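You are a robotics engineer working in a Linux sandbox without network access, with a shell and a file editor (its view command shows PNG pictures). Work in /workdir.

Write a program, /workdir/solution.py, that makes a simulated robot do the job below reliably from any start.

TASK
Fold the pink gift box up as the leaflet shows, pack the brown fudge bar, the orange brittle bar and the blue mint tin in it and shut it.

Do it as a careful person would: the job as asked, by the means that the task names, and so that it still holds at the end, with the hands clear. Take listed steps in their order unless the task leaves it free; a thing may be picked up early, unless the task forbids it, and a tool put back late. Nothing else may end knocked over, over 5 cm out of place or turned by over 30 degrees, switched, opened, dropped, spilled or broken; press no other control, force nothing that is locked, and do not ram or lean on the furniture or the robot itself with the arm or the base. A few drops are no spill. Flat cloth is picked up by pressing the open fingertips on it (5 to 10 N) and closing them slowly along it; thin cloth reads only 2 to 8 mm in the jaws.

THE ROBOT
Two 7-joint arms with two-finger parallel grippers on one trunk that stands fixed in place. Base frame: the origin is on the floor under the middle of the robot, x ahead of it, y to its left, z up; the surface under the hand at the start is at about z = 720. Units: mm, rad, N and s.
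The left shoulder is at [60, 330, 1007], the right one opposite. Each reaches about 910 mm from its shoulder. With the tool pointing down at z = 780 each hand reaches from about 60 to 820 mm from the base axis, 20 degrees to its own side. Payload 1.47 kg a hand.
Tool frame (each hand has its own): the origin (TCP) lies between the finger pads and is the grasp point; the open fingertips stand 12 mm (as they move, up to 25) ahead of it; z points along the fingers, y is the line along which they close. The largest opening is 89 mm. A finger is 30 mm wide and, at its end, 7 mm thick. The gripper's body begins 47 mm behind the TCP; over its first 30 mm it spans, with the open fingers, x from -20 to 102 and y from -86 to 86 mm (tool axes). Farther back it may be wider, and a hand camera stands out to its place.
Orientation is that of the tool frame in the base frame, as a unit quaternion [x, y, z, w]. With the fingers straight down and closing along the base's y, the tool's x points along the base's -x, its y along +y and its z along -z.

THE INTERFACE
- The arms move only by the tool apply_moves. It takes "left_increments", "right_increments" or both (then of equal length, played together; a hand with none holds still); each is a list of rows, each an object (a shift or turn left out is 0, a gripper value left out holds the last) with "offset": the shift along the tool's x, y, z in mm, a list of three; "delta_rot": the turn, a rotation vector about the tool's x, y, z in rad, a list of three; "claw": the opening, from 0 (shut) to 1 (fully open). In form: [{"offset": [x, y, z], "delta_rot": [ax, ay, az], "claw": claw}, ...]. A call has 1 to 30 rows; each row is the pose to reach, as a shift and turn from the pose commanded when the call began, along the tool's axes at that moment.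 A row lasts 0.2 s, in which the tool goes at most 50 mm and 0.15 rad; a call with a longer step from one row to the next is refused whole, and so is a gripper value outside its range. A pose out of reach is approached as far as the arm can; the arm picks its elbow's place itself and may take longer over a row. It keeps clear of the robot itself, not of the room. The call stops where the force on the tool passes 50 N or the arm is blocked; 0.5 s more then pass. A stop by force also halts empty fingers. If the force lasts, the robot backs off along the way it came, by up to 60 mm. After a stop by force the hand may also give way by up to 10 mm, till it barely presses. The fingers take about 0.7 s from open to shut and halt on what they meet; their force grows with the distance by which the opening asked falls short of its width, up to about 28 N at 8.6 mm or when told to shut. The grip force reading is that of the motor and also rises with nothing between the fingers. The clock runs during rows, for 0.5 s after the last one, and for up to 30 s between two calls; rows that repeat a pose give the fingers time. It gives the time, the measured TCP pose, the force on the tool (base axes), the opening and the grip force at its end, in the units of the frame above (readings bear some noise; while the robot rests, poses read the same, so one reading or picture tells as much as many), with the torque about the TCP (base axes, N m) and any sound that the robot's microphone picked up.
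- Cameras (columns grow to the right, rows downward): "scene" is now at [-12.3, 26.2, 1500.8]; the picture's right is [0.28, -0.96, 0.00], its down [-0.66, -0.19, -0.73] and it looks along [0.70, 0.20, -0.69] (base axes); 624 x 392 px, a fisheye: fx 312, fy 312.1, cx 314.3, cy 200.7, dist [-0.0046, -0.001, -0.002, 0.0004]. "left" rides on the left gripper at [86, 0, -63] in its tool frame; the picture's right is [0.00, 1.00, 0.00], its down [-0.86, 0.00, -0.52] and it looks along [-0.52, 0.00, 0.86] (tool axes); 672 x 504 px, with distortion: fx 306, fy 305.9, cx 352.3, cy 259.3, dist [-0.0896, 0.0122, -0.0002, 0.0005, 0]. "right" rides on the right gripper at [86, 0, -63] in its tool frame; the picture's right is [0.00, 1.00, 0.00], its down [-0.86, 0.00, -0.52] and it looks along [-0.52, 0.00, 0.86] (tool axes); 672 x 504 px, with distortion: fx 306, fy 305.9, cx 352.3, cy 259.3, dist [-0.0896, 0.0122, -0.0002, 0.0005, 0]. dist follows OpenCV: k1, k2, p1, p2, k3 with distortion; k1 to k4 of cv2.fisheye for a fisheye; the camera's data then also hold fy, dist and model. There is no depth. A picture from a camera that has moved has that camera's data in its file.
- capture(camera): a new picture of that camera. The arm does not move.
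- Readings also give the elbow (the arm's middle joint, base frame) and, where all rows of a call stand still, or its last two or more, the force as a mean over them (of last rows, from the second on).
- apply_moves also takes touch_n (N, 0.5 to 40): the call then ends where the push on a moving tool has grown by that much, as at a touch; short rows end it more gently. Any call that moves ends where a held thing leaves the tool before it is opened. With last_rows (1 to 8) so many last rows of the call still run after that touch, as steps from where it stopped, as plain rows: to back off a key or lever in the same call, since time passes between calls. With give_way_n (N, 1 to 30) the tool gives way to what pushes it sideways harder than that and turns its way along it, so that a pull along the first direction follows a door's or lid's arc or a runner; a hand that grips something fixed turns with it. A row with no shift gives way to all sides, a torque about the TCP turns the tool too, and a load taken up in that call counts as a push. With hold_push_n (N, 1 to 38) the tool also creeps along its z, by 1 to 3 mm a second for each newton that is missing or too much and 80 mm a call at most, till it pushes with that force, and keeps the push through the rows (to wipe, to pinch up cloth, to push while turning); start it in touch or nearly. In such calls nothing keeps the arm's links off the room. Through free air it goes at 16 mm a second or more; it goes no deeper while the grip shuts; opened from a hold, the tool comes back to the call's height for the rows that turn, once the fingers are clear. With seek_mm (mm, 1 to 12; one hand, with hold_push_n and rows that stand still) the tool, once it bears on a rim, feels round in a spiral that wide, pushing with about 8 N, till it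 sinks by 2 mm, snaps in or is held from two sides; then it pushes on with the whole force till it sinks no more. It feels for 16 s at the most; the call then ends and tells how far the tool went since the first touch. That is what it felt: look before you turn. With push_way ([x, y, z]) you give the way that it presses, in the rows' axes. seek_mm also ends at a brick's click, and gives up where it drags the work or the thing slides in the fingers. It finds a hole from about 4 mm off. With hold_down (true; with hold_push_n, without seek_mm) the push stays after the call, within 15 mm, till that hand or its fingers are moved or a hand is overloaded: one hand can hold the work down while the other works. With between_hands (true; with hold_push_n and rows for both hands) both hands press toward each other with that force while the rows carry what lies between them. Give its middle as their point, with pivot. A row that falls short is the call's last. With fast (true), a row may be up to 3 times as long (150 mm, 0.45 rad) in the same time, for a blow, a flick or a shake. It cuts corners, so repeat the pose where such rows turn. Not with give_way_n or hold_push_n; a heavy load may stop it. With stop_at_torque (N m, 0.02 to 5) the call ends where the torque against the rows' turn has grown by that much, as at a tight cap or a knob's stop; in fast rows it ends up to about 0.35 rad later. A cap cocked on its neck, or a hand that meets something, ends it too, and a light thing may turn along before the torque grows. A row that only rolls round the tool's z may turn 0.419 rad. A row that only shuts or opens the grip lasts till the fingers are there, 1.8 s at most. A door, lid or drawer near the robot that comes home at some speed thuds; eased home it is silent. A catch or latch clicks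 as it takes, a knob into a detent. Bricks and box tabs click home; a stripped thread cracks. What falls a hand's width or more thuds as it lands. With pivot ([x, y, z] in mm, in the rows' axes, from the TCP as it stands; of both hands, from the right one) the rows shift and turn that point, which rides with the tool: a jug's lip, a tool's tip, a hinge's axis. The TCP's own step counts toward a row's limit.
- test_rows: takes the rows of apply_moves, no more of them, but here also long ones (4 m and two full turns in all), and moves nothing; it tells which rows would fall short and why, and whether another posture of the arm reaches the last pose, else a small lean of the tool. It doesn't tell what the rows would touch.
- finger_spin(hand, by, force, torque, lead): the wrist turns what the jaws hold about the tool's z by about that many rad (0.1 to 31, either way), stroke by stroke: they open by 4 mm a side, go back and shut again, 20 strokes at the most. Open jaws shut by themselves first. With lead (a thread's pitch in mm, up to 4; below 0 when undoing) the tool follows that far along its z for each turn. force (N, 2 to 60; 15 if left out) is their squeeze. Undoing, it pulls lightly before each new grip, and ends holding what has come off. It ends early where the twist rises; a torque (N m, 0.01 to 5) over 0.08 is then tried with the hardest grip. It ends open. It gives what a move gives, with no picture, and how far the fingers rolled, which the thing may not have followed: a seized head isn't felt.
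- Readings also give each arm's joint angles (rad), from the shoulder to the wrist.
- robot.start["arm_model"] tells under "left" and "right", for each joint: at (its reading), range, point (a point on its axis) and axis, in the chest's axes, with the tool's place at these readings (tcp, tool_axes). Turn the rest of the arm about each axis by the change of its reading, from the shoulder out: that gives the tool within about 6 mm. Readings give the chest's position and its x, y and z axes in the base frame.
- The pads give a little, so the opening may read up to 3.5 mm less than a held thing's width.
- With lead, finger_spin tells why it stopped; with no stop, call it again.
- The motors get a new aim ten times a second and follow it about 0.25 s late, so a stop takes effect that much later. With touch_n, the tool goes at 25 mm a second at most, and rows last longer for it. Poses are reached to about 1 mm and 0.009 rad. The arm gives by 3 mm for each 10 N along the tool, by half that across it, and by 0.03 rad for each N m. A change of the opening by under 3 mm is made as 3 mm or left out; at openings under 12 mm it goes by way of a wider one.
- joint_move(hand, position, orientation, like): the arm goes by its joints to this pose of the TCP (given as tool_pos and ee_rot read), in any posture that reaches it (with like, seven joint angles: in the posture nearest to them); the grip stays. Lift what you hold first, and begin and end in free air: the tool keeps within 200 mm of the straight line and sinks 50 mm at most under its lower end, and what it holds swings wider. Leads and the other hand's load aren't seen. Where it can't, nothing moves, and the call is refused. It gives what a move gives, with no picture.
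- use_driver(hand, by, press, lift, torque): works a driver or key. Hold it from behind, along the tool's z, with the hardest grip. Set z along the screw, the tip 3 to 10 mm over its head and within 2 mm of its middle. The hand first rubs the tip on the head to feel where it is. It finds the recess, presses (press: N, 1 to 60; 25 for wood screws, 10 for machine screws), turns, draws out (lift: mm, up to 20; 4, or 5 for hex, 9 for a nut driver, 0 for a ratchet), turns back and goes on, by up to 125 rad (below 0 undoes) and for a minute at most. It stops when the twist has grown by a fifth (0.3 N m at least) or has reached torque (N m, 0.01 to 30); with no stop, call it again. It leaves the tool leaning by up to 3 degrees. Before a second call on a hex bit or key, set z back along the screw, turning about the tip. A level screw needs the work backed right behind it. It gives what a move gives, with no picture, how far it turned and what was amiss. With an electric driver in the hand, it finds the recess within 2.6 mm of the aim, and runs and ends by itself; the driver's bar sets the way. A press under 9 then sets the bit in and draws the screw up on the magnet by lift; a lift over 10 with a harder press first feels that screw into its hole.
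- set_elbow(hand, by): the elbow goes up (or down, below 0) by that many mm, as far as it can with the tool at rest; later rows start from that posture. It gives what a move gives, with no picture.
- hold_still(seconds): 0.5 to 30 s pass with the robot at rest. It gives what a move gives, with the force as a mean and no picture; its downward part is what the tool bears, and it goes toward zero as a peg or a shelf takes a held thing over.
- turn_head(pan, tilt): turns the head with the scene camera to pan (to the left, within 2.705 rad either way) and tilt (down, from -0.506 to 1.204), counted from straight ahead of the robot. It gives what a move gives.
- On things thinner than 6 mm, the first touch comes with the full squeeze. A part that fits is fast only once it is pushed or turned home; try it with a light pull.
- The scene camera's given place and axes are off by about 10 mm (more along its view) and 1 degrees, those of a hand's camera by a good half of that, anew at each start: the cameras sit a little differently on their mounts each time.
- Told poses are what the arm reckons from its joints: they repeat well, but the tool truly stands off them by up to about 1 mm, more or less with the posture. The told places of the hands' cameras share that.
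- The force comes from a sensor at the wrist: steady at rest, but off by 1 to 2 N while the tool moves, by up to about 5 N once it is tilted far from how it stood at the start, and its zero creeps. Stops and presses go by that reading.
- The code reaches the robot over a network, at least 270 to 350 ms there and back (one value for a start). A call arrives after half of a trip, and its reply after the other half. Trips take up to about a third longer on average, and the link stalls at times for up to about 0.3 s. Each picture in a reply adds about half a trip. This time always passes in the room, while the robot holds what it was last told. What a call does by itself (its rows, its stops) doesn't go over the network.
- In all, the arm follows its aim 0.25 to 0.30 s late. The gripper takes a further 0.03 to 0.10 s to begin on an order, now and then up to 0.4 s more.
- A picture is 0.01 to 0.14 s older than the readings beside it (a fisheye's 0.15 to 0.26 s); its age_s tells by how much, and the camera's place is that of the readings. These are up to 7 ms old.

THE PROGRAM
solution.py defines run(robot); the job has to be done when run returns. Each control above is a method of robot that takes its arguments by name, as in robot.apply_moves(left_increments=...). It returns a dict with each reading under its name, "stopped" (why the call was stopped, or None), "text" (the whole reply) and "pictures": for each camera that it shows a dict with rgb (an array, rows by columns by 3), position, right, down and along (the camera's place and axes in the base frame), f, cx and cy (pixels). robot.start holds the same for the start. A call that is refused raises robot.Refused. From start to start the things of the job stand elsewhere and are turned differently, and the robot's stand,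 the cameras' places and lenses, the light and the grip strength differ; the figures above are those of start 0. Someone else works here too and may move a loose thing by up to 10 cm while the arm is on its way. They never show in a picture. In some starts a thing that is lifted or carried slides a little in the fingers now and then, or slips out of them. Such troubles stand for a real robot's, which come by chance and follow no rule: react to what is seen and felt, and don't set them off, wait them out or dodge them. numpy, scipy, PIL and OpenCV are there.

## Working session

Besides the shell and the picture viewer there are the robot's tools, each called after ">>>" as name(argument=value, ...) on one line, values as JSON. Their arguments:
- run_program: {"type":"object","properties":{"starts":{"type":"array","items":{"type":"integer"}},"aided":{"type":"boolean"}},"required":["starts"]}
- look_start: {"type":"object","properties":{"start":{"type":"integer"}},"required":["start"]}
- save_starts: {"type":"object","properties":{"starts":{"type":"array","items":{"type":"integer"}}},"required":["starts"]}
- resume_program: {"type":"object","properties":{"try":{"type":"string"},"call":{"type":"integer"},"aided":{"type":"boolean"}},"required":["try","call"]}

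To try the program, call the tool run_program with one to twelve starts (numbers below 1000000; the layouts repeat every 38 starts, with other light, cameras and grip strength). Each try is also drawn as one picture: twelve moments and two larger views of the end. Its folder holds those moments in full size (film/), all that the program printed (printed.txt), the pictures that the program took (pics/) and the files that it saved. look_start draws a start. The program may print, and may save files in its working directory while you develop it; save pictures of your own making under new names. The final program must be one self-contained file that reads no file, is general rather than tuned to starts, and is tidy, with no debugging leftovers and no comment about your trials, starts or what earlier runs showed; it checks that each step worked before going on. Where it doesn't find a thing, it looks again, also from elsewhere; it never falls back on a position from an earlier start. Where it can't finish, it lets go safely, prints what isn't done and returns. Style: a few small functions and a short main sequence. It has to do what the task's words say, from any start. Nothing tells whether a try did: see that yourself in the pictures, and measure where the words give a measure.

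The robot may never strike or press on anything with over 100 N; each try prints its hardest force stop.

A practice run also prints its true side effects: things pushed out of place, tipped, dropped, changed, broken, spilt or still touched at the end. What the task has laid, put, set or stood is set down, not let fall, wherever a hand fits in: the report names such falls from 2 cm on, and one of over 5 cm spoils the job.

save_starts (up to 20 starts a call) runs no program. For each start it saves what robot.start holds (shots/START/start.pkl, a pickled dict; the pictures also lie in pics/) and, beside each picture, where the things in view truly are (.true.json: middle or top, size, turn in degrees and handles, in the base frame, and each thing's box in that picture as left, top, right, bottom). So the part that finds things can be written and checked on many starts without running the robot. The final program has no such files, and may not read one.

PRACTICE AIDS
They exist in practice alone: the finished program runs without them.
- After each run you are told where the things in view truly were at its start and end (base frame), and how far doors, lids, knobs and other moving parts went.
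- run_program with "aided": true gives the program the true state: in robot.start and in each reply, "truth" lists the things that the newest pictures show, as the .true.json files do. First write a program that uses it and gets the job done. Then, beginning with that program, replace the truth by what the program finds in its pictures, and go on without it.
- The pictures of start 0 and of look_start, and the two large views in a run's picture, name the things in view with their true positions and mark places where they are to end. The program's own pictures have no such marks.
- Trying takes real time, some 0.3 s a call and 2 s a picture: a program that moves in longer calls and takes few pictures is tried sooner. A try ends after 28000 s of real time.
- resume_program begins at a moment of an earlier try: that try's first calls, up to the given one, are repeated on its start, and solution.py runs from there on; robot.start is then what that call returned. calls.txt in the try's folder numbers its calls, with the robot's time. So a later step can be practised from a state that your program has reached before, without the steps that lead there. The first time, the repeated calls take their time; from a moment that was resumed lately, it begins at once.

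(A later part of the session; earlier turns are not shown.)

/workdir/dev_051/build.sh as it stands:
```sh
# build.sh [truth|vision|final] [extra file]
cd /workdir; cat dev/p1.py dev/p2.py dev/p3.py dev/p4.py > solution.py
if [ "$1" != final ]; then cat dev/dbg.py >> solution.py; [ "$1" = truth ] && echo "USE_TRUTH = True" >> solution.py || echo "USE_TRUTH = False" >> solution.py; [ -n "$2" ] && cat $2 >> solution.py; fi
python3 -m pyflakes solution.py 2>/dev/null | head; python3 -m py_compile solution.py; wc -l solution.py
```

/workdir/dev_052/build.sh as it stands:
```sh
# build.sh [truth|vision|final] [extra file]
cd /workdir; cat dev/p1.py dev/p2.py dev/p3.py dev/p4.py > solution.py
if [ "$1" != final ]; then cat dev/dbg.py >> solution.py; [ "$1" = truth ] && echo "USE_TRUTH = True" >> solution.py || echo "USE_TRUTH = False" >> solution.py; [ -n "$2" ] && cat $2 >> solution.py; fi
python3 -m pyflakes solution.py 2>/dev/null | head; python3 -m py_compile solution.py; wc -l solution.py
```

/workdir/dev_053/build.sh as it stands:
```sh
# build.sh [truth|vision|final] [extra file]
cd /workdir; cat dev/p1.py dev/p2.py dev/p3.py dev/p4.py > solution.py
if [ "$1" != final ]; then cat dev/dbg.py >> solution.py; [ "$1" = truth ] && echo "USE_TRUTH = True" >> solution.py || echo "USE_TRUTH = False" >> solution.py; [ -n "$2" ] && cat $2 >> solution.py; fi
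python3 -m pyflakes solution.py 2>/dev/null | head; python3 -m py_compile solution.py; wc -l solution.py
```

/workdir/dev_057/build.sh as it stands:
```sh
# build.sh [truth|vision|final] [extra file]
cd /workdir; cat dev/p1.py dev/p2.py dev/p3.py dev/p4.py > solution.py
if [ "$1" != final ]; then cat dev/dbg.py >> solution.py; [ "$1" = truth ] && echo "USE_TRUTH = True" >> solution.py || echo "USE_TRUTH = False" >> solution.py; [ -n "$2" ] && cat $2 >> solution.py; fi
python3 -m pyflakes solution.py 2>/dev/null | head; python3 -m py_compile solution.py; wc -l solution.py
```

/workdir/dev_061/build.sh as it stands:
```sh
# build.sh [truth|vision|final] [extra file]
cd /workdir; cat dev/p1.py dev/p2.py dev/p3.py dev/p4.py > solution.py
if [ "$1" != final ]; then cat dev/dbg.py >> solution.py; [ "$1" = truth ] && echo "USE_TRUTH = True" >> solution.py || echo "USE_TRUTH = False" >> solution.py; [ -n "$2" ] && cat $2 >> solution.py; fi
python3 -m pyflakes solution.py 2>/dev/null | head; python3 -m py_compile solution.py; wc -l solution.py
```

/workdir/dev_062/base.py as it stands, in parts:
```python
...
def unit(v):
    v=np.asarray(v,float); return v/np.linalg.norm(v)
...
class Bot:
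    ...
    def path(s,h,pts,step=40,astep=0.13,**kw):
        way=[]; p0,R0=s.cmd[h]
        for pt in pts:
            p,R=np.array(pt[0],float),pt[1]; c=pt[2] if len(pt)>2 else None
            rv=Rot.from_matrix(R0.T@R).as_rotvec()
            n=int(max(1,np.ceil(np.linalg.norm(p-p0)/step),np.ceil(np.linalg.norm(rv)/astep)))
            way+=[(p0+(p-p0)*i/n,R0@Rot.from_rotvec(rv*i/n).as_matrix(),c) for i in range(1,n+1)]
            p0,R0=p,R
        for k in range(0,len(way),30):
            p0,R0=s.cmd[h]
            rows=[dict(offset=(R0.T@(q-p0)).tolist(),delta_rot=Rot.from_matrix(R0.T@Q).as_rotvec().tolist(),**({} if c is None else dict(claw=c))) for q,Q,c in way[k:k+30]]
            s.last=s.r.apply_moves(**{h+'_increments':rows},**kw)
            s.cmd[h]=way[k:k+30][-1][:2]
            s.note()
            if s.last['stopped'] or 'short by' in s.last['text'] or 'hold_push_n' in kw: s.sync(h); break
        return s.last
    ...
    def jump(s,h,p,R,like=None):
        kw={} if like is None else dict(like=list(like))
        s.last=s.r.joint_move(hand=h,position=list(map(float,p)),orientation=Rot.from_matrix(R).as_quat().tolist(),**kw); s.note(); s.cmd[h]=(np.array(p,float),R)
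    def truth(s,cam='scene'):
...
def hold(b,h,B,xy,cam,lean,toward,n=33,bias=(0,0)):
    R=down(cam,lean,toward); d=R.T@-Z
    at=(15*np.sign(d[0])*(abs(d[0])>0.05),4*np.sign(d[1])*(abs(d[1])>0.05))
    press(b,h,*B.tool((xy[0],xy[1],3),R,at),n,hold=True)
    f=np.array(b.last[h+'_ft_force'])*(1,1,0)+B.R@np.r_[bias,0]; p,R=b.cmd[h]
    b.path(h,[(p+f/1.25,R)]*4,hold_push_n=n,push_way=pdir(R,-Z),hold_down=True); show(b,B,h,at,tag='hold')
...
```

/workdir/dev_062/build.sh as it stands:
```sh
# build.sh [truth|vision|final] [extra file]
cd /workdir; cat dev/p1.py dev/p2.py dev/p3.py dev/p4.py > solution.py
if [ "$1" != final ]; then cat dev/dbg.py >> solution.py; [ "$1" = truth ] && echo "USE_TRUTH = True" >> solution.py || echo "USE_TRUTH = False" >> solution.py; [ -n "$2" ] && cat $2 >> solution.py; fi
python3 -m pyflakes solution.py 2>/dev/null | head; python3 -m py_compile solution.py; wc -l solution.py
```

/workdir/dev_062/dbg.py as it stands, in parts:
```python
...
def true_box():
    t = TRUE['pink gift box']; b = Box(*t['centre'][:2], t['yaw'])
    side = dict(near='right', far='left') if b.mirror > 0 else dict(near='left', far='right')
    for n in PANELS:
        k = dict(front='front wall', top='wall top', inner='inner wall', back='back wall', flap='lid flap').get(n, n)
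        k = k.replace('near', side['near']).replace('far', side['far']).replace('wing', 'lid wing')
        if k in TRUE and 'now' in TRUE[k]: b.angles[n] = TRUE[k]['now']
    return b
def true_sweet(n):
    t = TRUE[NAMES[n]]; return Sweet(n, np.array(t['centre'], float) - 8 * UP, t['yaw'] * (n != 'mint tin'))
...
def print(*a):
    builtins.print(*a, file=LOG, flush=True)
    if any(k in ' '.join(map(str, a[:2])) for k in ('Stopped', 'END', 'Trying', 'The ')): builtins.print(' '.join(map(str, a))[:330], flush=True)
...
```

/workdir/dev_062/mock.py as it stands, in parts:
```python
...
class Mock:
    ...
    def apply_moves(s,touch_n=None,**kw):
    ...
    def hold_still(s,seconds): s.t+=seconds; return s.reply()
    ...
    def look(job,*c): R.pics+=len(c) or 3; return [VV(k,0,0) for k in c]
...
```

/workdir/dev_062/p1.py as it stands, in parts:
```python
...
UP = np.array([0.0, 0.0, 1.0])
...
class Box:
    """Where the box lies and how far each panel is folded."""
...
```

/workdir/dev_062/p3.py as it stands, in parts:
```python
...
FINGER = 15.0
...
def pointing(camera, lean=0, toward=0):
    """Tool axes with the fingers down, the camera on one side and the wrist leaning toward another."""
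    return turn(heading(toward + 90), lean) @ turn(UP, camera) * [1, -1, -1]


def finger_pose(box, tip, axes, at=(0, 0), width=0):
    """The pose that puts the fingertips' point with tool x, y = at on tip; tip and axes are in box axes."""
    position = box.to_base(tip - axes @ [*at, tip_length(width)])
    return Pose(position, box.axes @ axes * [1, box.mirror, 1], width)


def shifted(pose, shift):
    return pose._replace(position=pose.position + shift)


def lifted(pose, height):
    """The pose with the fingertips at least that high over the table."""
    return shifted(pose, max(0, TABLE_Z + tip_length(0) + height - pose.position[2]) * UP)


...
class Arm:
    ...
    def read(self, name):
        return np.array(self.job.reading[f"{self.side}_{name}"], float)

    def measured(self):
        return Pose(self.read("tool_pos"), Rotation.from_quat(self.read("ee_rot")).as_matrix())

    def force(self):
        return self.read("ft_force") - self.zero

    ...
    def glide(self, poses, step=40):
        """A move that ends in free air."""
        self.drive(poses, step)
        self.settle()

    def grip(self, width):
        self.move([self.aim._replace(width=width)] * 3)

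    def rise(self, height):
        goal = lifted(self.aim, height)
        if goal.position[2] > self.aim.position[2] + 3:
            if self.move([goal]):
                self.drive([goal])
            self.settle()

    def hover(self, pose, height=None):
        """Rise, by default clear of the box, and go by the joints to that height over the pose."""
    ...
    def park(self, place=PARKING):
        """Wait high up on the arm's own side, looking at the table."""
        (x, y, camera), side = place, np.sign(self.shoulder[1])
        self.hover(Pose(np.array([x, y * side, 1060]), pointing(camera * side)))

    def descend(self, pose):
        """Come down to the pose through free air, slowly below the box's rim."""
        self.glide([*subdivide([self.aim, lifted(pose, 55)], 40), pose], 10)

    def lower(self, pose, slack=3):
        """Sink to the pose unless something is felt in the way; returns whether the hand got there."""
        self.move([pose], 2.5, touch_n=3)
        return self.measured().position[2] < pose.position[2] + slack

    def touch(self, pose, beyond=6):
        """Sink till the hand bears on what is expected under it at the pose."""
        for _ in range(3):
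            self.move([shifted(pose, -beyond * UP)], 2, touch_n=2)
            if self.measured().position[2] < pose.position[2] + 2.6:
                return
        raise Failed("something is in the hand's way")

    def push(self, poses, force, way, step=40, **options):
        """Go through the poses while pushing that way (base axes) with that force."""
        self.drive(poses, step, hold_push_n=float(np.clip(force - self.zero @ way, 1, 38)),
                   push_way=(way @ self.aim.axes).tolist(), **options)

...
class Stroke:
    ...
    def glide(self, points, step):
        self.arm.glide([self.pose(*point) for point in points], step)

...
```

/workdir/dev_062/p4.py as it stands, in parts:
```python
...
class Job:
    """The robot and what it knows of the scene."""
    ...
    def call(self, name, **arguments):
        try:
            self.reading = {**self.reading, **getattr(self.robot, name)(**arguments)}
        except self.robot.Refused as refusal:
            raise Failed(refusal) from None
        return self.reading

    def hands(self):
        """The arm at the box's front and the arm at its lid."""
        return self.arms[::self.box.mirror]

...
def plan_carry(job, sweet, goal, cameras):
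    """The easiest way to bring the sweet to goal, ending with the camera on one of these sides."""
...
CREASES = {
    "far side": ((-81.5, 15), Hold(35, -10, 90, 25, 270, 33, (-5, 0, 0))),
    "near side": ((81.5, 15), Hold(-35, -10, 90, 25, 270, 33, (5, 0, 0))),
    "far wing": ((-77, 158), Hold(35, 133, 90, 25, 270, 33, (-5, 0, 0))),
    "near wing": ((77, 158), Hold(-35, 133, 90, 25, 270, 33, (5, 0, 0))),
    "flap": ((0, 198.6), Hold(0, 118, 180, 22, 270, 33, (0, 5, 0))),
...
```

```bash
cd /workdir && cat > dev/x.py <<'E'
P = builtins.print
def grips(job):
    job.look(); job.box = true_box(); sw = true_sweet('fudge bar')
    for a in job.arms: a.park()
    cost, arm, poses = plan_carry(job, sw, sw.middle, range(0, 360, 30)); pose = poses[0]
    arm.hover(pose); arm.glide([lifted(pose, 50)._replace(width=62)] * 2); arm.lower(pose)
    out = []
    for w in [36.3] * 8 + [35.7] * 3:
        t = job.reading['clock']; arm.grip(w); a = '%.1f/%.1f(%.1fs)' % (arm.read('width'), arm.read('finger_force'), job.reading['clock'] - t)
        job.call('hold_still', seconds=0.5); out.append(a + '>%.1f' % arm.read('finger_force')); arm.grip(62)
    P(*out); arm.rise(100); return arm
def holder(job, x, y, yaw):
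    for a in job.arms: a.park()
    job.box = Box(x, y, yaw); arm = job.hands()[0]; hold = CREASES['near wing'][1]
    axes = pointing(hold.camera, hold.lean, hold.toward)
    pose = finger_pose(job.box, (hold.x, hold.y, 1.5), axes, -np.sign(axes[2, :2].round(1)) * [FINGER, 4])
    def tell(tag): return '%s%s F%s' % (tag, (arm.measured().position - p0) @ job.box.axes, arm.force() @ job.box.axes)
    arm.hover(pose)
    arm.descend(shifted(pose, 8 * UP)); arm.touch(pose); p0 = arm.measured().position
    arm.push([arm.aim] * 3, 33, -UP, hold_down=True); out = [tell('press')]
    way = unit((arm.force() + job.box.axes @ hold.bias) * [1, 1, 0]); done = 0
    try:
        for s in (7, 9.5, 10.5, 11.5, 12.5, 14, 16):
            arm.push([shifted(arm.aim, (s - done) * way)] * 4, 33, -UP, hold_down=True); done = s; out.append(tell(s))
    except Failed: out.append('blocked %s' % s)
    P(*out); arm.rise(50)
    for tilt in (0.3, 0.6):
        arm.descend(shifted(pose, 8 * UP)); arm.touch(pose); p0 = arm.measured().position; out = []
        w = unit(tilt * way - UP)
        try:
            for k in range(2): arm.push([arm.aim] * 4, -33 * w[2], w, hold_down=True); out.append(tell('tilt %s' % tilt))
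            for k in range(3): arm.push([shifted(arm.aim, 3 * way)] * 4, -33 * w[2], w, hold_down=True); out.append(tell('+3'))
        except Failed: out.append('blocked')
        P(*out); arm.rise(50)
def run(robot):
    try:
        job = Job(robot); t = true_box()
        if t.origin[1] > 200: holder(job, 553, 98, 6)
        elif t.origin[1] < -500: holder(job, 525, -119, 173)
        else: grips(job)
    except Exception: P(traceback.format_exc()[-600:])
E
bash dev/build.sh vision dev/x.py
```

```text
1772 solution.py
```

>>> run_program(starts=[100,103,109], aided=true)

```text
start 100: the program ran to its end; ended at 50 s after 24 calls; force stops 0; side effects: none; picture: runs/063_start100/film.png
truly, at the start (base frame, mm): pink gift box middle [647.0, 259.0, 721.0], turned 26.0 degrees; brown fudge bar middle [418.0, 158.0, 728.0], turned 13.0 degrees; pink gift box inside top [646.0, 260.0, 723.0], turned 26.0 degrees; orange brittle bar middle [565.0, -5.0, 728.0], turned 38.0 degrees; blue mint tin middle [822.0, 20.0, 728.0], turned 161.0 degrees; pink gift box left lid wing middle [500.0, 353.0, 721.0], turned to 0.0 degrees (shut 90.0, open 0.0); pink gift box lid flap middle [553.0, 451.0, 721.0], turned to 0.0 degrees (shut 90.0, open 0.0); pink gift box left back ear middle [523.0, 282.0, 721.0], turned to 0.0 degrees (shut 90.0, open 0.0); pink gift box lid middle [582.0, 391.0, 721.0], turned to 0.0 degrees (shut 90.0, open 0.0); pink gift box back wall middle [614.0, 327.0, 721.0], turned to 0.0 degrees (shut 90.0, open 0.0); pink gift box left side middle [556.0, 214.0, 721.0], turned to -0.0 degrees (shut 90.0, open 0.0); pink gift box right lid wing middle [663.0, 433.0, 721.0], turned to 0.0 degrees (shut 90.0, open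 0.0); pink gift box right back ear middle [704.0, 371.0, 721.0], turned to 0.0 degrees (shut 90.0, open 0.0); pink gift box left front ear middle [590.0, 145.0, 721.0], turned to -0.0 degrees (shut 90.0, open 0.0); pink gift box right side middle [738.0, 303.0, 721.0], turned to -0.0 degrees (shut 90.0, open 0.0); pink gift box front wall middle [681.0, 190.0, 721.0], turned to -0.0 degrees (shut 90.0, open 0.0)
truly, at the end (base frame, mm): pink gift box middle [648.0, 260.0, 722.0], turned 26.0 degrees; brown fudge bar middle [418.0, 158.0, 728.0], turned 13.0 degrees; pink gift box inside top [647.0, 262.0, 723.0], turned 26.0 degrees; orange brittle bar middle [565.0, -5.0, 728.0], turned 38.0 degrees; blue mint tin middle [822.0, 20.0, 728.0], turned 161.0 degrees; pink gift box left side middle [557.0, 216.0, 722.0], turned to 0.0 degrees (shut 90.0, open 0.0); pink gift box left back ear middle [524.0, 284.0, 722.0], turned to 0.0 degrees (shut 90.0, open 0.0); pink gift box left front ear middle [591.0, 146.0, 722.0], turned to 0.0 degrees (shut 90.0, open 0.0); pink gift box back wall middle [615.0, 329.0, 722.0], turned to -0.0 degrees (shut 90.0, open 0.0); pink gift box front wall middle [682.0, 192.0, 722.0], turned to 0.0 degrees (shut 90.0, open 0.0); pink gift box wall top middle [692.0, 171.0, 722.0], turned to -0.0 degrees (shut 90.0, open 0.0); pink gift box left lid wing middle [501.0, 355.0, 722.0], turned to 0.0 degrees (shut 90.0, open 0.0); pink gift box inner wall middle [701.0, 151.0, 722.0], turned to -0.0 degrees (shut 90.0, open 0.0); pink gift box lid middle [583.0, 392.0, 722.0], turned to 0.0 degrees (shut 90.0, open 0.0); pink gift box right side middle [739.0, 304.0, 722.0], turned to -0.0 degrees (shut 90.0, open 0.0); pink gift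 box right back ear middle [706.0, 372.0, 722.0], turned to 0.0 degrees (shut 90.0, open 0.0)
truly, parts that move: pink gift box left lid wing turns from 90 (shut) to 0 (open) degrees: 0 at the start, 0 to 0 on the way, 0 at the end; pink gift box lid flap turns from 90 (shut) to 0 (open) degrees: 0 at the start, 0 to 0 on the way, 0 at the end; pink gift box left back ear turns from 90 (shut) to 0 (open) degrees: 0 at the start, 0 to 0 on the way, 0 at the end; pink gift box lid turns from 90 (shut) to 0 (open) degrees: 0 at the start, 0 to 0 on the way, 0 at the end; pink gift box back wall turns from 90 (shut) to 0 (open) degrees: 0 at the start, 0 to 0 on the way, -0 at the end; pink gift box left side turns from 90 (shut) to 0 (open) degrees: -0 at the start, -0 to -0 on the way, 0 at the end; pink gift box right lid wing turns from 90 (shut) to 0 (open) degrees: 0 at the start, 0 to 0 on the way, 0 at the end; pink gift box right back ear turns from 90 (shut) to 0 (open) degrees: 0 at the start, 0 to 0 on the way, 0 at the end
press[-2.5  1.8 -0.4] F[ 6.2 -6.  18.5] 7[-2.4  1.9 -0.5] F[ 4.6 -4.2 32.6] blocked 9.5
tilt 0.3[ 0.2  0.  -0.5] F[ 1.8 -2.5 21. ] tilt 0.3[ 0.3  0.1 -0.9] F[ 3.9 -4.4 33.7] blocked
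tilt 0.6[ 2.7 -1.3 -0.5] F[-6.3  3.7 15.2] blocked

start 103: the program ran to its end; ended at 83 s after 46 calls; force stops 0; side effects: none; picture: runs/063_start103/film.png
truly, at the start (base frame, mm): pink gift box middle [528.0, -295.0, 721.0], turned -6.0 degrees; brown fudge bar middle [364.0, -129.0, 728.0], turned -119.0 degrees; pink gift box inside top [528.0, -293.0, 723.0], turned -6.0 degrees; orange brittle bar middle [442.0, -9.0, 728.0], turned 63.0 degrees; blue mint tin middle [709.0, -194.0, 728.0], turned -14.0 degrees; pink gift box left front ear middle [420.0, -362.0, 721.0], turned to -0.0 degrees (shut 90.0, open 0.0); pink gift box left side middle [427.0, -285.0, 721.0], turned to -0.0 degrees (shut 90.0, open 0.0); pink gift box front wall middle [521.0, -371.0, 721.0], turned to -0.0 degrees (shut 90.0, open 0.0); pink gift box wall top middle [518.0, -394.0, 721.0], turned to -0.0 degrees (shut 90.0, open 0.0); pink gift box inner wall middle [516.0, -416.0, 721.0], turned to 0.0 degrees (shut 90.0, open 0.0); pink gift box left back ear middle [435.0, -210.0, 721.0], turned to 0.0 degrees (shut 90.0, open 0.0); pink gift box back wall middle [536.0, -219.0, 721.0], turned to 0.0 degrees (shut 90.0, open 0.0); pink gift box right front ear middle [621.0, -382.0, 721.0], turned to -0.0 degrees (shut 90.0, open 0.0); pink gift box right side middle [629.0, -305.0, 721.0], turned to -0.0 degrees (shut 90.0, open 0.0); pink gift box left lid wing middle [452.0, -137.0, 721.0], turned to 0.0 degrees (shut 90.0, open 0.0); pink gift box lid middle [543.0, -148.0, 721.0], turned to 0.0 degrees (shut 90.0, open 0.0)
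truly, at the end (base frame, mm): pink gift box middle [528.0, -295.0, 721.0], turned -6.0 degrees; brown fudge bar middle [364.0, -129.0, 728.0], turned -119.0 degrees; pink gift box inside top [528.0, -293.0, 723.0], turned -6.0 degrees; orange brittle bar middle [442.0, -9.0, 728.0], turned 63.0 degrees; blue mint tin middle [709.0, -194.0, 728.0], turned -14.0 degrees; pink gift box left lid wing middle [452.0, -137.0, 721.0], turned to 0.0 degrees (shut 90.0, open 0.0); pink gift box left back ear middle [435.0, -210.0, 721.0], turned to 0.0 degrees (shut 90.0, open 0.0); pink gift box left side middle [427.0, -285.0, 721.0], turned to -0.0 degrees (shut 90.0, open 0.0); pink gift box lid middle [543.0, -148.0, 721.0], turned to 0.0 degrees (shut 90.0, open 0.0); pink gift box lid flap middle [549.0, -82.0, 721.0], turned to 0.0 degrees (shut 90.0, open 0.0); pink gift box back wall middle [536.0, -219.0, 721.0], turned to 0.0 degrees (shut 90.0, open 0.0); pink gift box left front ear middle [420.0, -362.0, 721.0], turned to -0.0 degrees (shut 90.0, open 0.0); pink gift box right lid wing middle [634.0, -155.0, 721.0], turned to 0.0 degrees (shut 90.0, open 0.0); pink gift box front wall middle [521.0, -371.0, 721.0], turned to -0.0 degrees (shut 90.0, open 0.0); pink gift box right back ear middle [636.0, -230.0, 721.0], turned to 0.0 degrees (shut 90.0, open 0.0); pink gift box wall top middle [518.0, -394.0, 721.0], turned to -0.0 degrees (shut 90.0, open 0.0)
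truly, parts that move: pink gift box left front ear turns from 90 (shut) to 0 (open) degrees: -0 at the start, -0 to -0 on the way, -0 at the end; pink gift box left side turns from 90 (shut) to 0 (open) degrees: -0 at the start, -0 to -0 on the way, -0 at the end; pink gift box front wall turns from 90 (shut) to 0 (open) degrees: -0 at the start, -0 to -0 on the way, -0 at the end; pink gift box wall top turns from 90 (shut) to 0 (open) degrees: -0 at the start, -0 to -0 on the way, -0 at the end; pink gift box inner wall turns from 90 (shut) to 0 (open) degrees: 0 at the start, 0 to 0 on the way, 0 at the end; pink gift box left back ear turns from 90 (shut) to 0 (open) degrees: 0 at the start, 0 to 0 on the way, 0 at the end; pink gift box back wall turns from 90 (shut) to 0 (open) degrees: 0 at the start, 0 to 0 on the way, 0 at the end; pink gift box right front ear turns from 90 (shut) to 0 (open) degrees: -0 at the start, -0 to -0 on the way, -0 at the end
37.6/3.9(1.9s)>3.3 37.6/2.9(1.7s)>2.9 37.6/3.0(1.7s)>2.6 37.6/2.6(1.9s)>2.9 37.6/2.5(1.8s)>2.5 37.6/2.9(1.7s)>2.7 37.6/3.0(1.7s)>2.6 37.6/3.4(1.7s)>2.7 37.2/4.4(1.8s)>4.7 37.6/3.8(1.7s)>3.1 37.2/4.3(1.7s)>4.6

start 109: the program ran to its end; ended at 50 s after 24 calls; force stops 0; side effects: none; picture: runs/063_start109/film.png
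truly, at the start (base frame, mm): pink gift box middle [532.0, -515.0, 721.0], turned -37.0 degrees; brown fudge bar middle [334.0, -277.0, 728.0], turned 3.0 degrees; pink gift box inside top [533.0, -514.0, 723.0], turned -37.0 degrees; orange brittle bar middle [324.0, -433.0, 728.0], turned 172.0 degrees; blue mint tin middle [734.0, -469.0, 728.0], turned 101.0 degrees; pink gift box left front ear middle [405.0, -517.0, 721.0], turned to -0.0 degrees (shut 90.0, open 0.0); pink gift box left side middle [451.0, -455.0, 721.0], turned to -0.0 degrees (shut 90.0, open 0.0); pink gift box left back ear middle [497.0, -394.0, 721.0], turned to 0.0 degrees (shut 90.0, open 0.0); pink gift box front wall middle [487.0, -576.0, 721.0], turned to -0.0 degrees (shut 90.0, open 0.0); pink gift box wall top middle [473.0, -595.0, 721.0], turned to -0.0 degrees (shut 90.0, open 0.0); pink gift box inner wall middle [459.0, -613.0, 721.0], turned to 0.0 degrees (shut 90.0, open 0.0); pink gift box back wall middle [578.0, -454.0, 721.0], turned to 0.0 degrees (shut 90.0, open 0.0); pink gift box left lid wing middle [549.0, -341.0, 721.0], turned to 0.0 degrees (shut 90.0, open 0.0); pink gift box right front ear middle [567.0, -638.0, 721.0], turned to -0.0 degrees (shut 90.0, open 0.0); pink gift box lid middle [621.0, -397.0, 721.0], turned to 0.0 degrees (shut 90.0, open 0.0); pink gift box right side middle [613.0, -576.0, 721.0], turned to -0.0 degrees (shut 90.0, open 0.0)
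truly, at the end (base frame, mm): pink gift box middle [532.0, -515.0, 721.0], turned -37.0 degrees; brown fudge bar middle [334.0, -277.0, 728.0], turned 3.0 degrees; pink gift box inside top [533.0, -514.0, 723.0], turned -37.0 degrees; orange brittle bar middle [324.0, -433.0, 728.0], turned 172.0 degrees; blue mint tin middle [734.0, -469.0, 728.0], turned 101.0 degrees; pink gift box left lid wing middle [549.0, -341.0, 721.0], turned to 0.0 degrees (shut 90.0, open 0.0); pink gift box left back ear middle [497.0, -394.0, 721.0], turned to 0.0 degrees (shut 90.0, open 0.0); pink gift box lid flap middle [661.0, -344.0, 721.0], turned to 0.0 degrees (shut 90.0, open 0.0); pink gift box lid middle [621.0, -397.0, 721.0], turned to 0.0 degrees (shut 90.0, open 0.0); pink gift box back wall middle [578.0, -454.0, 721.0], turned to 0.0 degrees (shut 90.0, open 0.0); pink gift box left side middle [451.0, -455.0, 721.0], turned to -0.0 degrees (shut 90.0, open 0.0); pink gift box right lid wing middle [695.0, -450.0, 721.0], turned to 0.0 degrees (shut 90.0, open 0.0); pink gift box right back ear middle [658.0, -515.0, 721.0], turned to 0.0 degrees (shut 90.0, open 0.0); pink gift box left front ear middle [405.0, -517.0, 721.0], turned to -0.0 degrees (shut 90.0, open 0.0); pink gift box front wall middle [487.0, -576.0, 721.0], turned to -0.0 degrees (shut 90.0, open 0.0); pink gift box right side middle [613.0, -576.0, 721.0], turned to -0.0 degrees (shut 90.0, open 0.0)
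truly, parts that move: pink gift box left front ear turns from 90 (shut) to 0 (open) degrees: -0 at the start, -0 to -0 on the way, -0 at the end; pink gift box left side turns from 90 (shut) to 0 (open) degrees: -0 at the start, -0 to -0 on the way, -0 at the end; pink gift box left back ear turns from 90 (shut) to 0 (open) degrees: 0 at the start, 0 to 0 on the way, 0 at the end; pink gift box front wall turns from 90 (shut) to 0 (open) degrees: -0 at the start, -0 to -0 on the way, -0 at the end; pink gift box wall top turns from 90 (shut) to 0 (open) degrees: -0 at the start, -0 to -0 on the way, -0 at the end; pink gift box inner wall turns from 90 (shut) to 0 (open) degrees: 0 at the start, 0 to 0 on the way, 0 at the end; pink gift box back wall turns from 90 (shut) to 0 (open) degrees: 0 at the start, 0 to 0 on the way, 0 at the end; pink gift box left lid wing turns from 90 (shut) to 0 (open) degrees: 0 at the start, 0 to 0 on the way, 0 at the end
press[-1.8  1.4  0.1] F[ 8.5 -6.8 20.2] 7[-1.9  1.5  0.1] F[ 5.2 -5.4 32. ] blocked 9.5
tilt 0.3[ 0.4 -0.3 -0.1] F[ 2.8 -5.2 23.6] tilt 0.3[ 0.5 -0.3 -0.2] F[ 4.4 -7.2 34.7] blocked
tilt 0.6[ 1.4 -1.1 -0.2] F[-6.9  4.7 15.7] blocked
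```

```bash
cd /workdir; sed -n '399,450p' runs/062_start103/calls.txt | sed 's/apply_moves/am/;s/joint_move/jm/;s/capture/c/' | tr '\n' ';'
```

```text
399 932.6 s jm;400 934.5 s am;401 934.9 s c;402 936.6 s am;403 941.3 s am;404 941.7 s c;405 944.5 s am;406 946.2 s am;407 948.1 s am;408 951.2 s jm;409 952.9 s am;410 953.3 s c;411 953.9 s c;412 954.5 s c;413 958.1 s jm;414 959.4 s turn_head;415 959.8 s c;416 960.4 s c;417 961.0 s c;418 967.6 s jm;419 969.6 s am;420 969.9 s c;421 971.6 s am;422 976.3 s am;423 976.7 s c;424 979.0 s am;425 980.7 s am;426 982.6 s am;427 985.8 s jm;428 987.5 s am;429 987.9 s c;430 988.5 s c;431 989.1 s c;432 992.8 s jm;433 994.2 s turn_head;434 994.6 s c;435 995.2 s c;436 995.8 s c;437 1002.1 s jm;438 1004.0 s am;439 1004.4 s c;440 1006.0 s am;441 1010.8 s am;442 1011.1 s c;443 1013.2 s am;444 1014.5 s am;445 1016.6 s jm;446 1018.9 s jm;447 1019.3 s c;448 1020.8 s am;449 1025.5 s am;450 1027.2 s am;
```

```bash
cd /workdir && cat > solution.py <<'E'
def run(robot):
    def show(r): return '%.1f/%.1f' % (r['right_width'], r['right_finger_force'])
    print(robot.start['text'][:200].replace('\n', '|'), show(robot.start), show(robot.hold_still(seconds=1)))
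    out = []
    for w in [36.3] * 6 + [35.7] * 3:
        out.append(show(robot.apply_moves(right_increments=[{'claw': 62 / 89}, {}, {}])))
        out.append(show(robot.apply_moves(right_increments=[{'claw': w / 89}, {}, {}])))
    print(*out)
E
```

```text
(no output)
```

>>> resume_program(try="062_start103", call=405)

```text
start 103: the program ran to its end; ended at 979 s after 19 calls; force stops 0; side effects: gift fudge is still touched; picture: runs/064_start103/film.png
truly, at the start (base frame, mm): pink gift box middle [528.0, -295.0, 721.0], turned -6.0 degrees; brown fudge bar middle [364.0, -129.0, 728.0], turned -119.0 degrees; pink gift box inside top [528.0, -293.0, 723.0], turned -6.0 degrees; orange brittle bar middle [442.0, -9.0, 728.0], turned 63.0 degrees; blue mint tin middle [709.0, -194.0, 728.0], turned -14.0 degrees; pink gift box left front ear middle [420.0, -362.0, 721.0], turned to -0.0 degrees (shut 90.0, open 0.0); pink gift box left side middle [427.0, -285.0, 721.0], turned to -0.0 degrees (shut 90.0, open 0.0); pink gift box front wall middle [521.0, -371.0, 721.0], turned to -0.0 degrees (shut 90.0, open 0.0); pink gift box wall top middle [518.0, -394.0, 721.0], turned to -0.0 degrees (shut 90.0, open 0.0); pink gift box inner wall middle [516.0, -416.0, 721.0], turned to 0.0 degrees (shut 90.0, open 0.0); pink gift box left back ear middle [435.0, -210.0, 721.0], turned to 0.0 degrees (shut 90.0, open 0.0); pink gift box back wall middle [536.0, -219.0, 721.0], turned to 0.0 degrees (shut 90.0, open 0.0); pink gift box right front ear middle [621.0, -382.0, 721.0], turned to -0.0 degrees (shut 90.0, open 0.0); pink gift box right side middle [629.0, -305.0, 721.0], turned to -0.0 degrees (shut 90.0, open 0.0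); pink gift box left lid wing middle [452.0, -137.0, 721.0], turned to 0.0 degrees (shut 90.0, open 0.0); pink gift box lid middle [543.0, -148.0, 721.0], turned to 0.0 degrees (shut 90.0, open 0.0)
truly, at the end (base frame, mm): pink gift box middle [532.0, -69.0, 721.0], turned 13.0 degrees; brown fudge bar middle [328.0, -169.0, 728.0], turned -150.0 degrees; pink gift box inside top [532.0, -68.0, 723.0], turned 13.0 degrees; orange brittle bar middle [692.0, 79.0, 728.0], turned 149.0 degrees; blue mint tin middle [728.0, -259.0, 728.0], turned -14.0 degrees; pink gift box left side middle [453.0, -88.0, 741.0], turned to 90.9 degrees (shut 90.0, open 0.0); pink gift box left front ear middle [489.0, -134.0, 741.0], turned to 89.5 degrees (shut 90.0, open 0.0); pink gift box left back ear middle [463.0, -30.0, 740.0], turned to 86.9 degrees (shut 90.0, open 0.0); pink gift box left lid wing middle [434.0, 21.0, 793.0], turned to 94.4 degrees (shut 90.0, open 0.0); pink gift box inner wall middle [544.0, -118.0, 742.0], turned to 98.1 degrees (shut 90.0, open 0.0); pink gift box front wall middle [545.0, -125.0, 741.0], turned to 89.3 degrees (shut 90.0, open 0.0); pink gift box wall top middle [544.0, -122.0, 761.0], turned to 80.7 degrees (shut 90.0, open 0.0); pink gift box back wall middle [516.0, 2.0, 731.0], turned to 30.3 degrees (shut 90.0, open 0.0); pink gift box right front ear middle [600.0, -109.0, 741.0], turned to 89.5 degrees (shut 90.0, open 0.0); pink gift box lid middle [505.0, 48.0, 783.0], turned to 24.3 degrees (shut 90.0, open 0.0); pink gift box right back ear middle [578.0, -2.0, 741.0], turned to 84.8 degrees (shut 90.0, open 0.0)
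truly, parts that move: pink gift box left front ear turns from 90 (shut) to 0 (open) degrees: -0 at the start, -74 to 154.5 on the way, 89.5 at the end; pink gift box left side turns from 90 (shut) to 0 (open) degrees: -0 at the start, -0 to 159 on the way, 90.9 at the end; pink gift box front wall turns from 90 (shut) to 0 (open) degrees: -0 at the start, -0 to 90.8 on the way, 89.3 at the end; pink gift box wall top turns from 90 (shut) to 0 (open) degrees: -0 at the start, -0 to 98.6 on the way, 80.7 at the end; pink gift box inner wall turns from 90 (shut) to 0 (open) degrees: 0 at the start, 0 to 108.8 on the way, 98.1 at the end; pink gift box left back ear turns from 90 (shut) to 0 (open) degrees: 0 at the start, -74 to 155.5 on the way, 86.9 at the end; pink gift box back wall turns from 90 (shut) to 0 (open) degrees: 0 at the start, -0.4 to 61.5 on the way, 30.3 at the end; pink gift box right front ear turns from 90 (shut) to 0 (open) degrees: -0 at the start, -77.3 to 153.4 on the way, 89.5 at the end
clock: 944.5|left_tool_pos: [400.2, 269.9, 1060.3]|left_ee_rot: [0.176, 0.984, -0.001, -0.001]|left_ft_force: [-0.5, -0.8, -0.8]|left_mean force: [-0.57, -0.76, -0.68]|left_torque: [0.13, -0.08, 0.0]| 45.6/0.1 36.8/2.1
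61.6/0.0 37.2/1.1 61.9/0.0 36.8/1.9 61.6/0.1 37.2/1.3 61.9/0.0 36.8/1.5 61.6/0.0 37.2/0.9 61.9/0.1 36.8/1.5 61.6/0.0 36.8/2.1 61.6/0.0 36.8/2.7 61.6/0.1 36.8/3.0
```

```bash
cd /workdir && wc -l dev/p*.py && cat dev/build.sh
```

```text
Run 039: SHUT WORKS (dev/t1.py ridge/roll/tuck) with flap rest <=62 (82 fails). End state 87/94/85. Creases have +-10deg friction band. backup's last points hit flap with hand (keep lower).
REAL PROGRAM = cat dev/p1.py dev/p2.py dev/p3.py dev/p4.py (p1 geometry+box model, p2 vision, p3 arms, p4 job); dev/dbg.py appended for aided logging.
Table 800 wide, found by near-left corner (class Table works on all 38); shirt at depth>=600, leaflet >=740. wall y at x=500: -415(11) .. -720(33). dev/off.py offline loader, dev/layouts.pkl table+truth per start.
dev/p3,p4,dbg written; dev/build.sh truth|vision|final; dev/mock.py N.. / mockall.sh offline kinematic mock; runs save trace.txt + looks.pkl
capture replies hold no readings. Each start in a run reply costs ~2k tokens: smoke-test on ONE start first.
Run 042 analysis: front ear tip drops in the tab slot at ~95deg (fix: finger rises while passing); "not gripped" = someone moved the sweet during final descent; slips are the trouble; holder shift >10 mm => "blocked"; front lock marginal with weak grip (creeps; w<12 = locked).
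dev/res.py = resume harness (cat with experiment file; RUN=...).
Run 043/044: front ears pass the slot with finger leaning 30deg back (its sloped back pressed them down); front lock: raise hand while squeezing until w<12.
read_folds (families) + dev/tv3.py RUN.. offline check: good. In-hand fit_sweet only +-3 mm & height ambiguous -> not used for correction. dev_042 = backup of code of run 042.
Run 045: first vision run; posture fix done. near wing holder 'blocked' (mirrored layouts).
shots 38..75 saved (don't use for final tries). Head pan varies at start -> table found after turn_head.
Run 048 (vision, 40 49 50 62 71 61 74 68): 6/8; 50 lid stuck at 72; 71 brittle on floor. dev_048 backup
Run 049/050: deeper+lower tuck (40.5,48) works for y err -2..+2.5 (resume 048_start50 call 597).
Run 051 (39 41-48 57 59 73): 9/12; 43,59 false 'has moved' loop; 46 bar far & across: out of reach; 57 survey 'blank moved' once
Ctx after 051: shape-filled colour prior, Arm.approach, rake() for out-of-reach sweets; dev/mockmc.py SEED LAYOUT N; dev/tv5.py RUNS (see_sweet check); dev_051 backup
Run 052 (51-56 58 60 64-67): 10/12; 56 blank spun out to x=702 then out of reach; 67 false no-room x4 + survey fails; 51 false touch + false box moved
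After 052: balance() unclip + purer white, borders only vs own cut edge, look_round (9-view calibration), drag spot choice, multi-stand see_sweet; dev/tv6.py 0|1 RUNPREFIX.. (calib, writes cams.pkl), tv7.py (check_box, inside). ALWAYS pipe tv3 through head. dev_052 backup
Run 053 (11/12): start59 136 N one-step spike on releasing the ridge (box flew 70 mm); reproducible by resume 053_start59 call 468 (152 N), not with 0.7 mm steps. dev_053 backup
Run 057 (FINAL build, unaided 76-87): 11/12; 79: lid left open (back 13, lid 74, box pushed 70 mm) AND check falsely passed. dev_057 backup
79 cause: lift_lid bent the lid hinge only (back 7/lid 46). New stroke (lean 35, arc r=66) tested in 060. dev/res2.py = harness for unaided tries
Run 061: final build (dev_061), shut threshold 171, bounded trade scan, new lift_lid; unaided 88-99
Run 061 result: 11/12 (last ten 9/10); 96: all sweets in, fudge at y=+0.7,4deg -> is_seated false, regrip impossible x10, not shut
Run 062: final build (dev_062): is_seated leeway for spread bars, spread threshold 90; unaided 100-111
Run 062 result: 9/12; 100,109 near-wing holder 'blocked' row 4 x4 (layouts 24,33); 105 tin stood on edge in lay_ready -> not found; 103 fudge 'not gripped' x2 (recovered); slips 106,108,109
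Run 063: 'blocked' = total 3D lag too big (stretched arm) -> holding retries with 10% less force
  150 dev/p1.py
  389 dev/p2.py
  286 dev/p3.py
  805 dev/p4.py
 1630 total
# build.sh [truth|vision|final] [extra file]
cd /workdir; cat dev/p1.py dev/p2.py dev/p3.py dev/p4.py > solution.py
if [ "$1" != final ]; then cat dev/dbg.py >> solution.py; [ "$1" = truth ] && echo "USE_TRUTH = True" >> solution.py || echo "USE_TRUTH = False" >> solution.py; [ -n "$2" ] && cat $2 >> solution.py; fi
python3 -m pyflakes solution.py 2>/dev/null | head; python3 -m py_compile solution.py; wc -l solution.py
```

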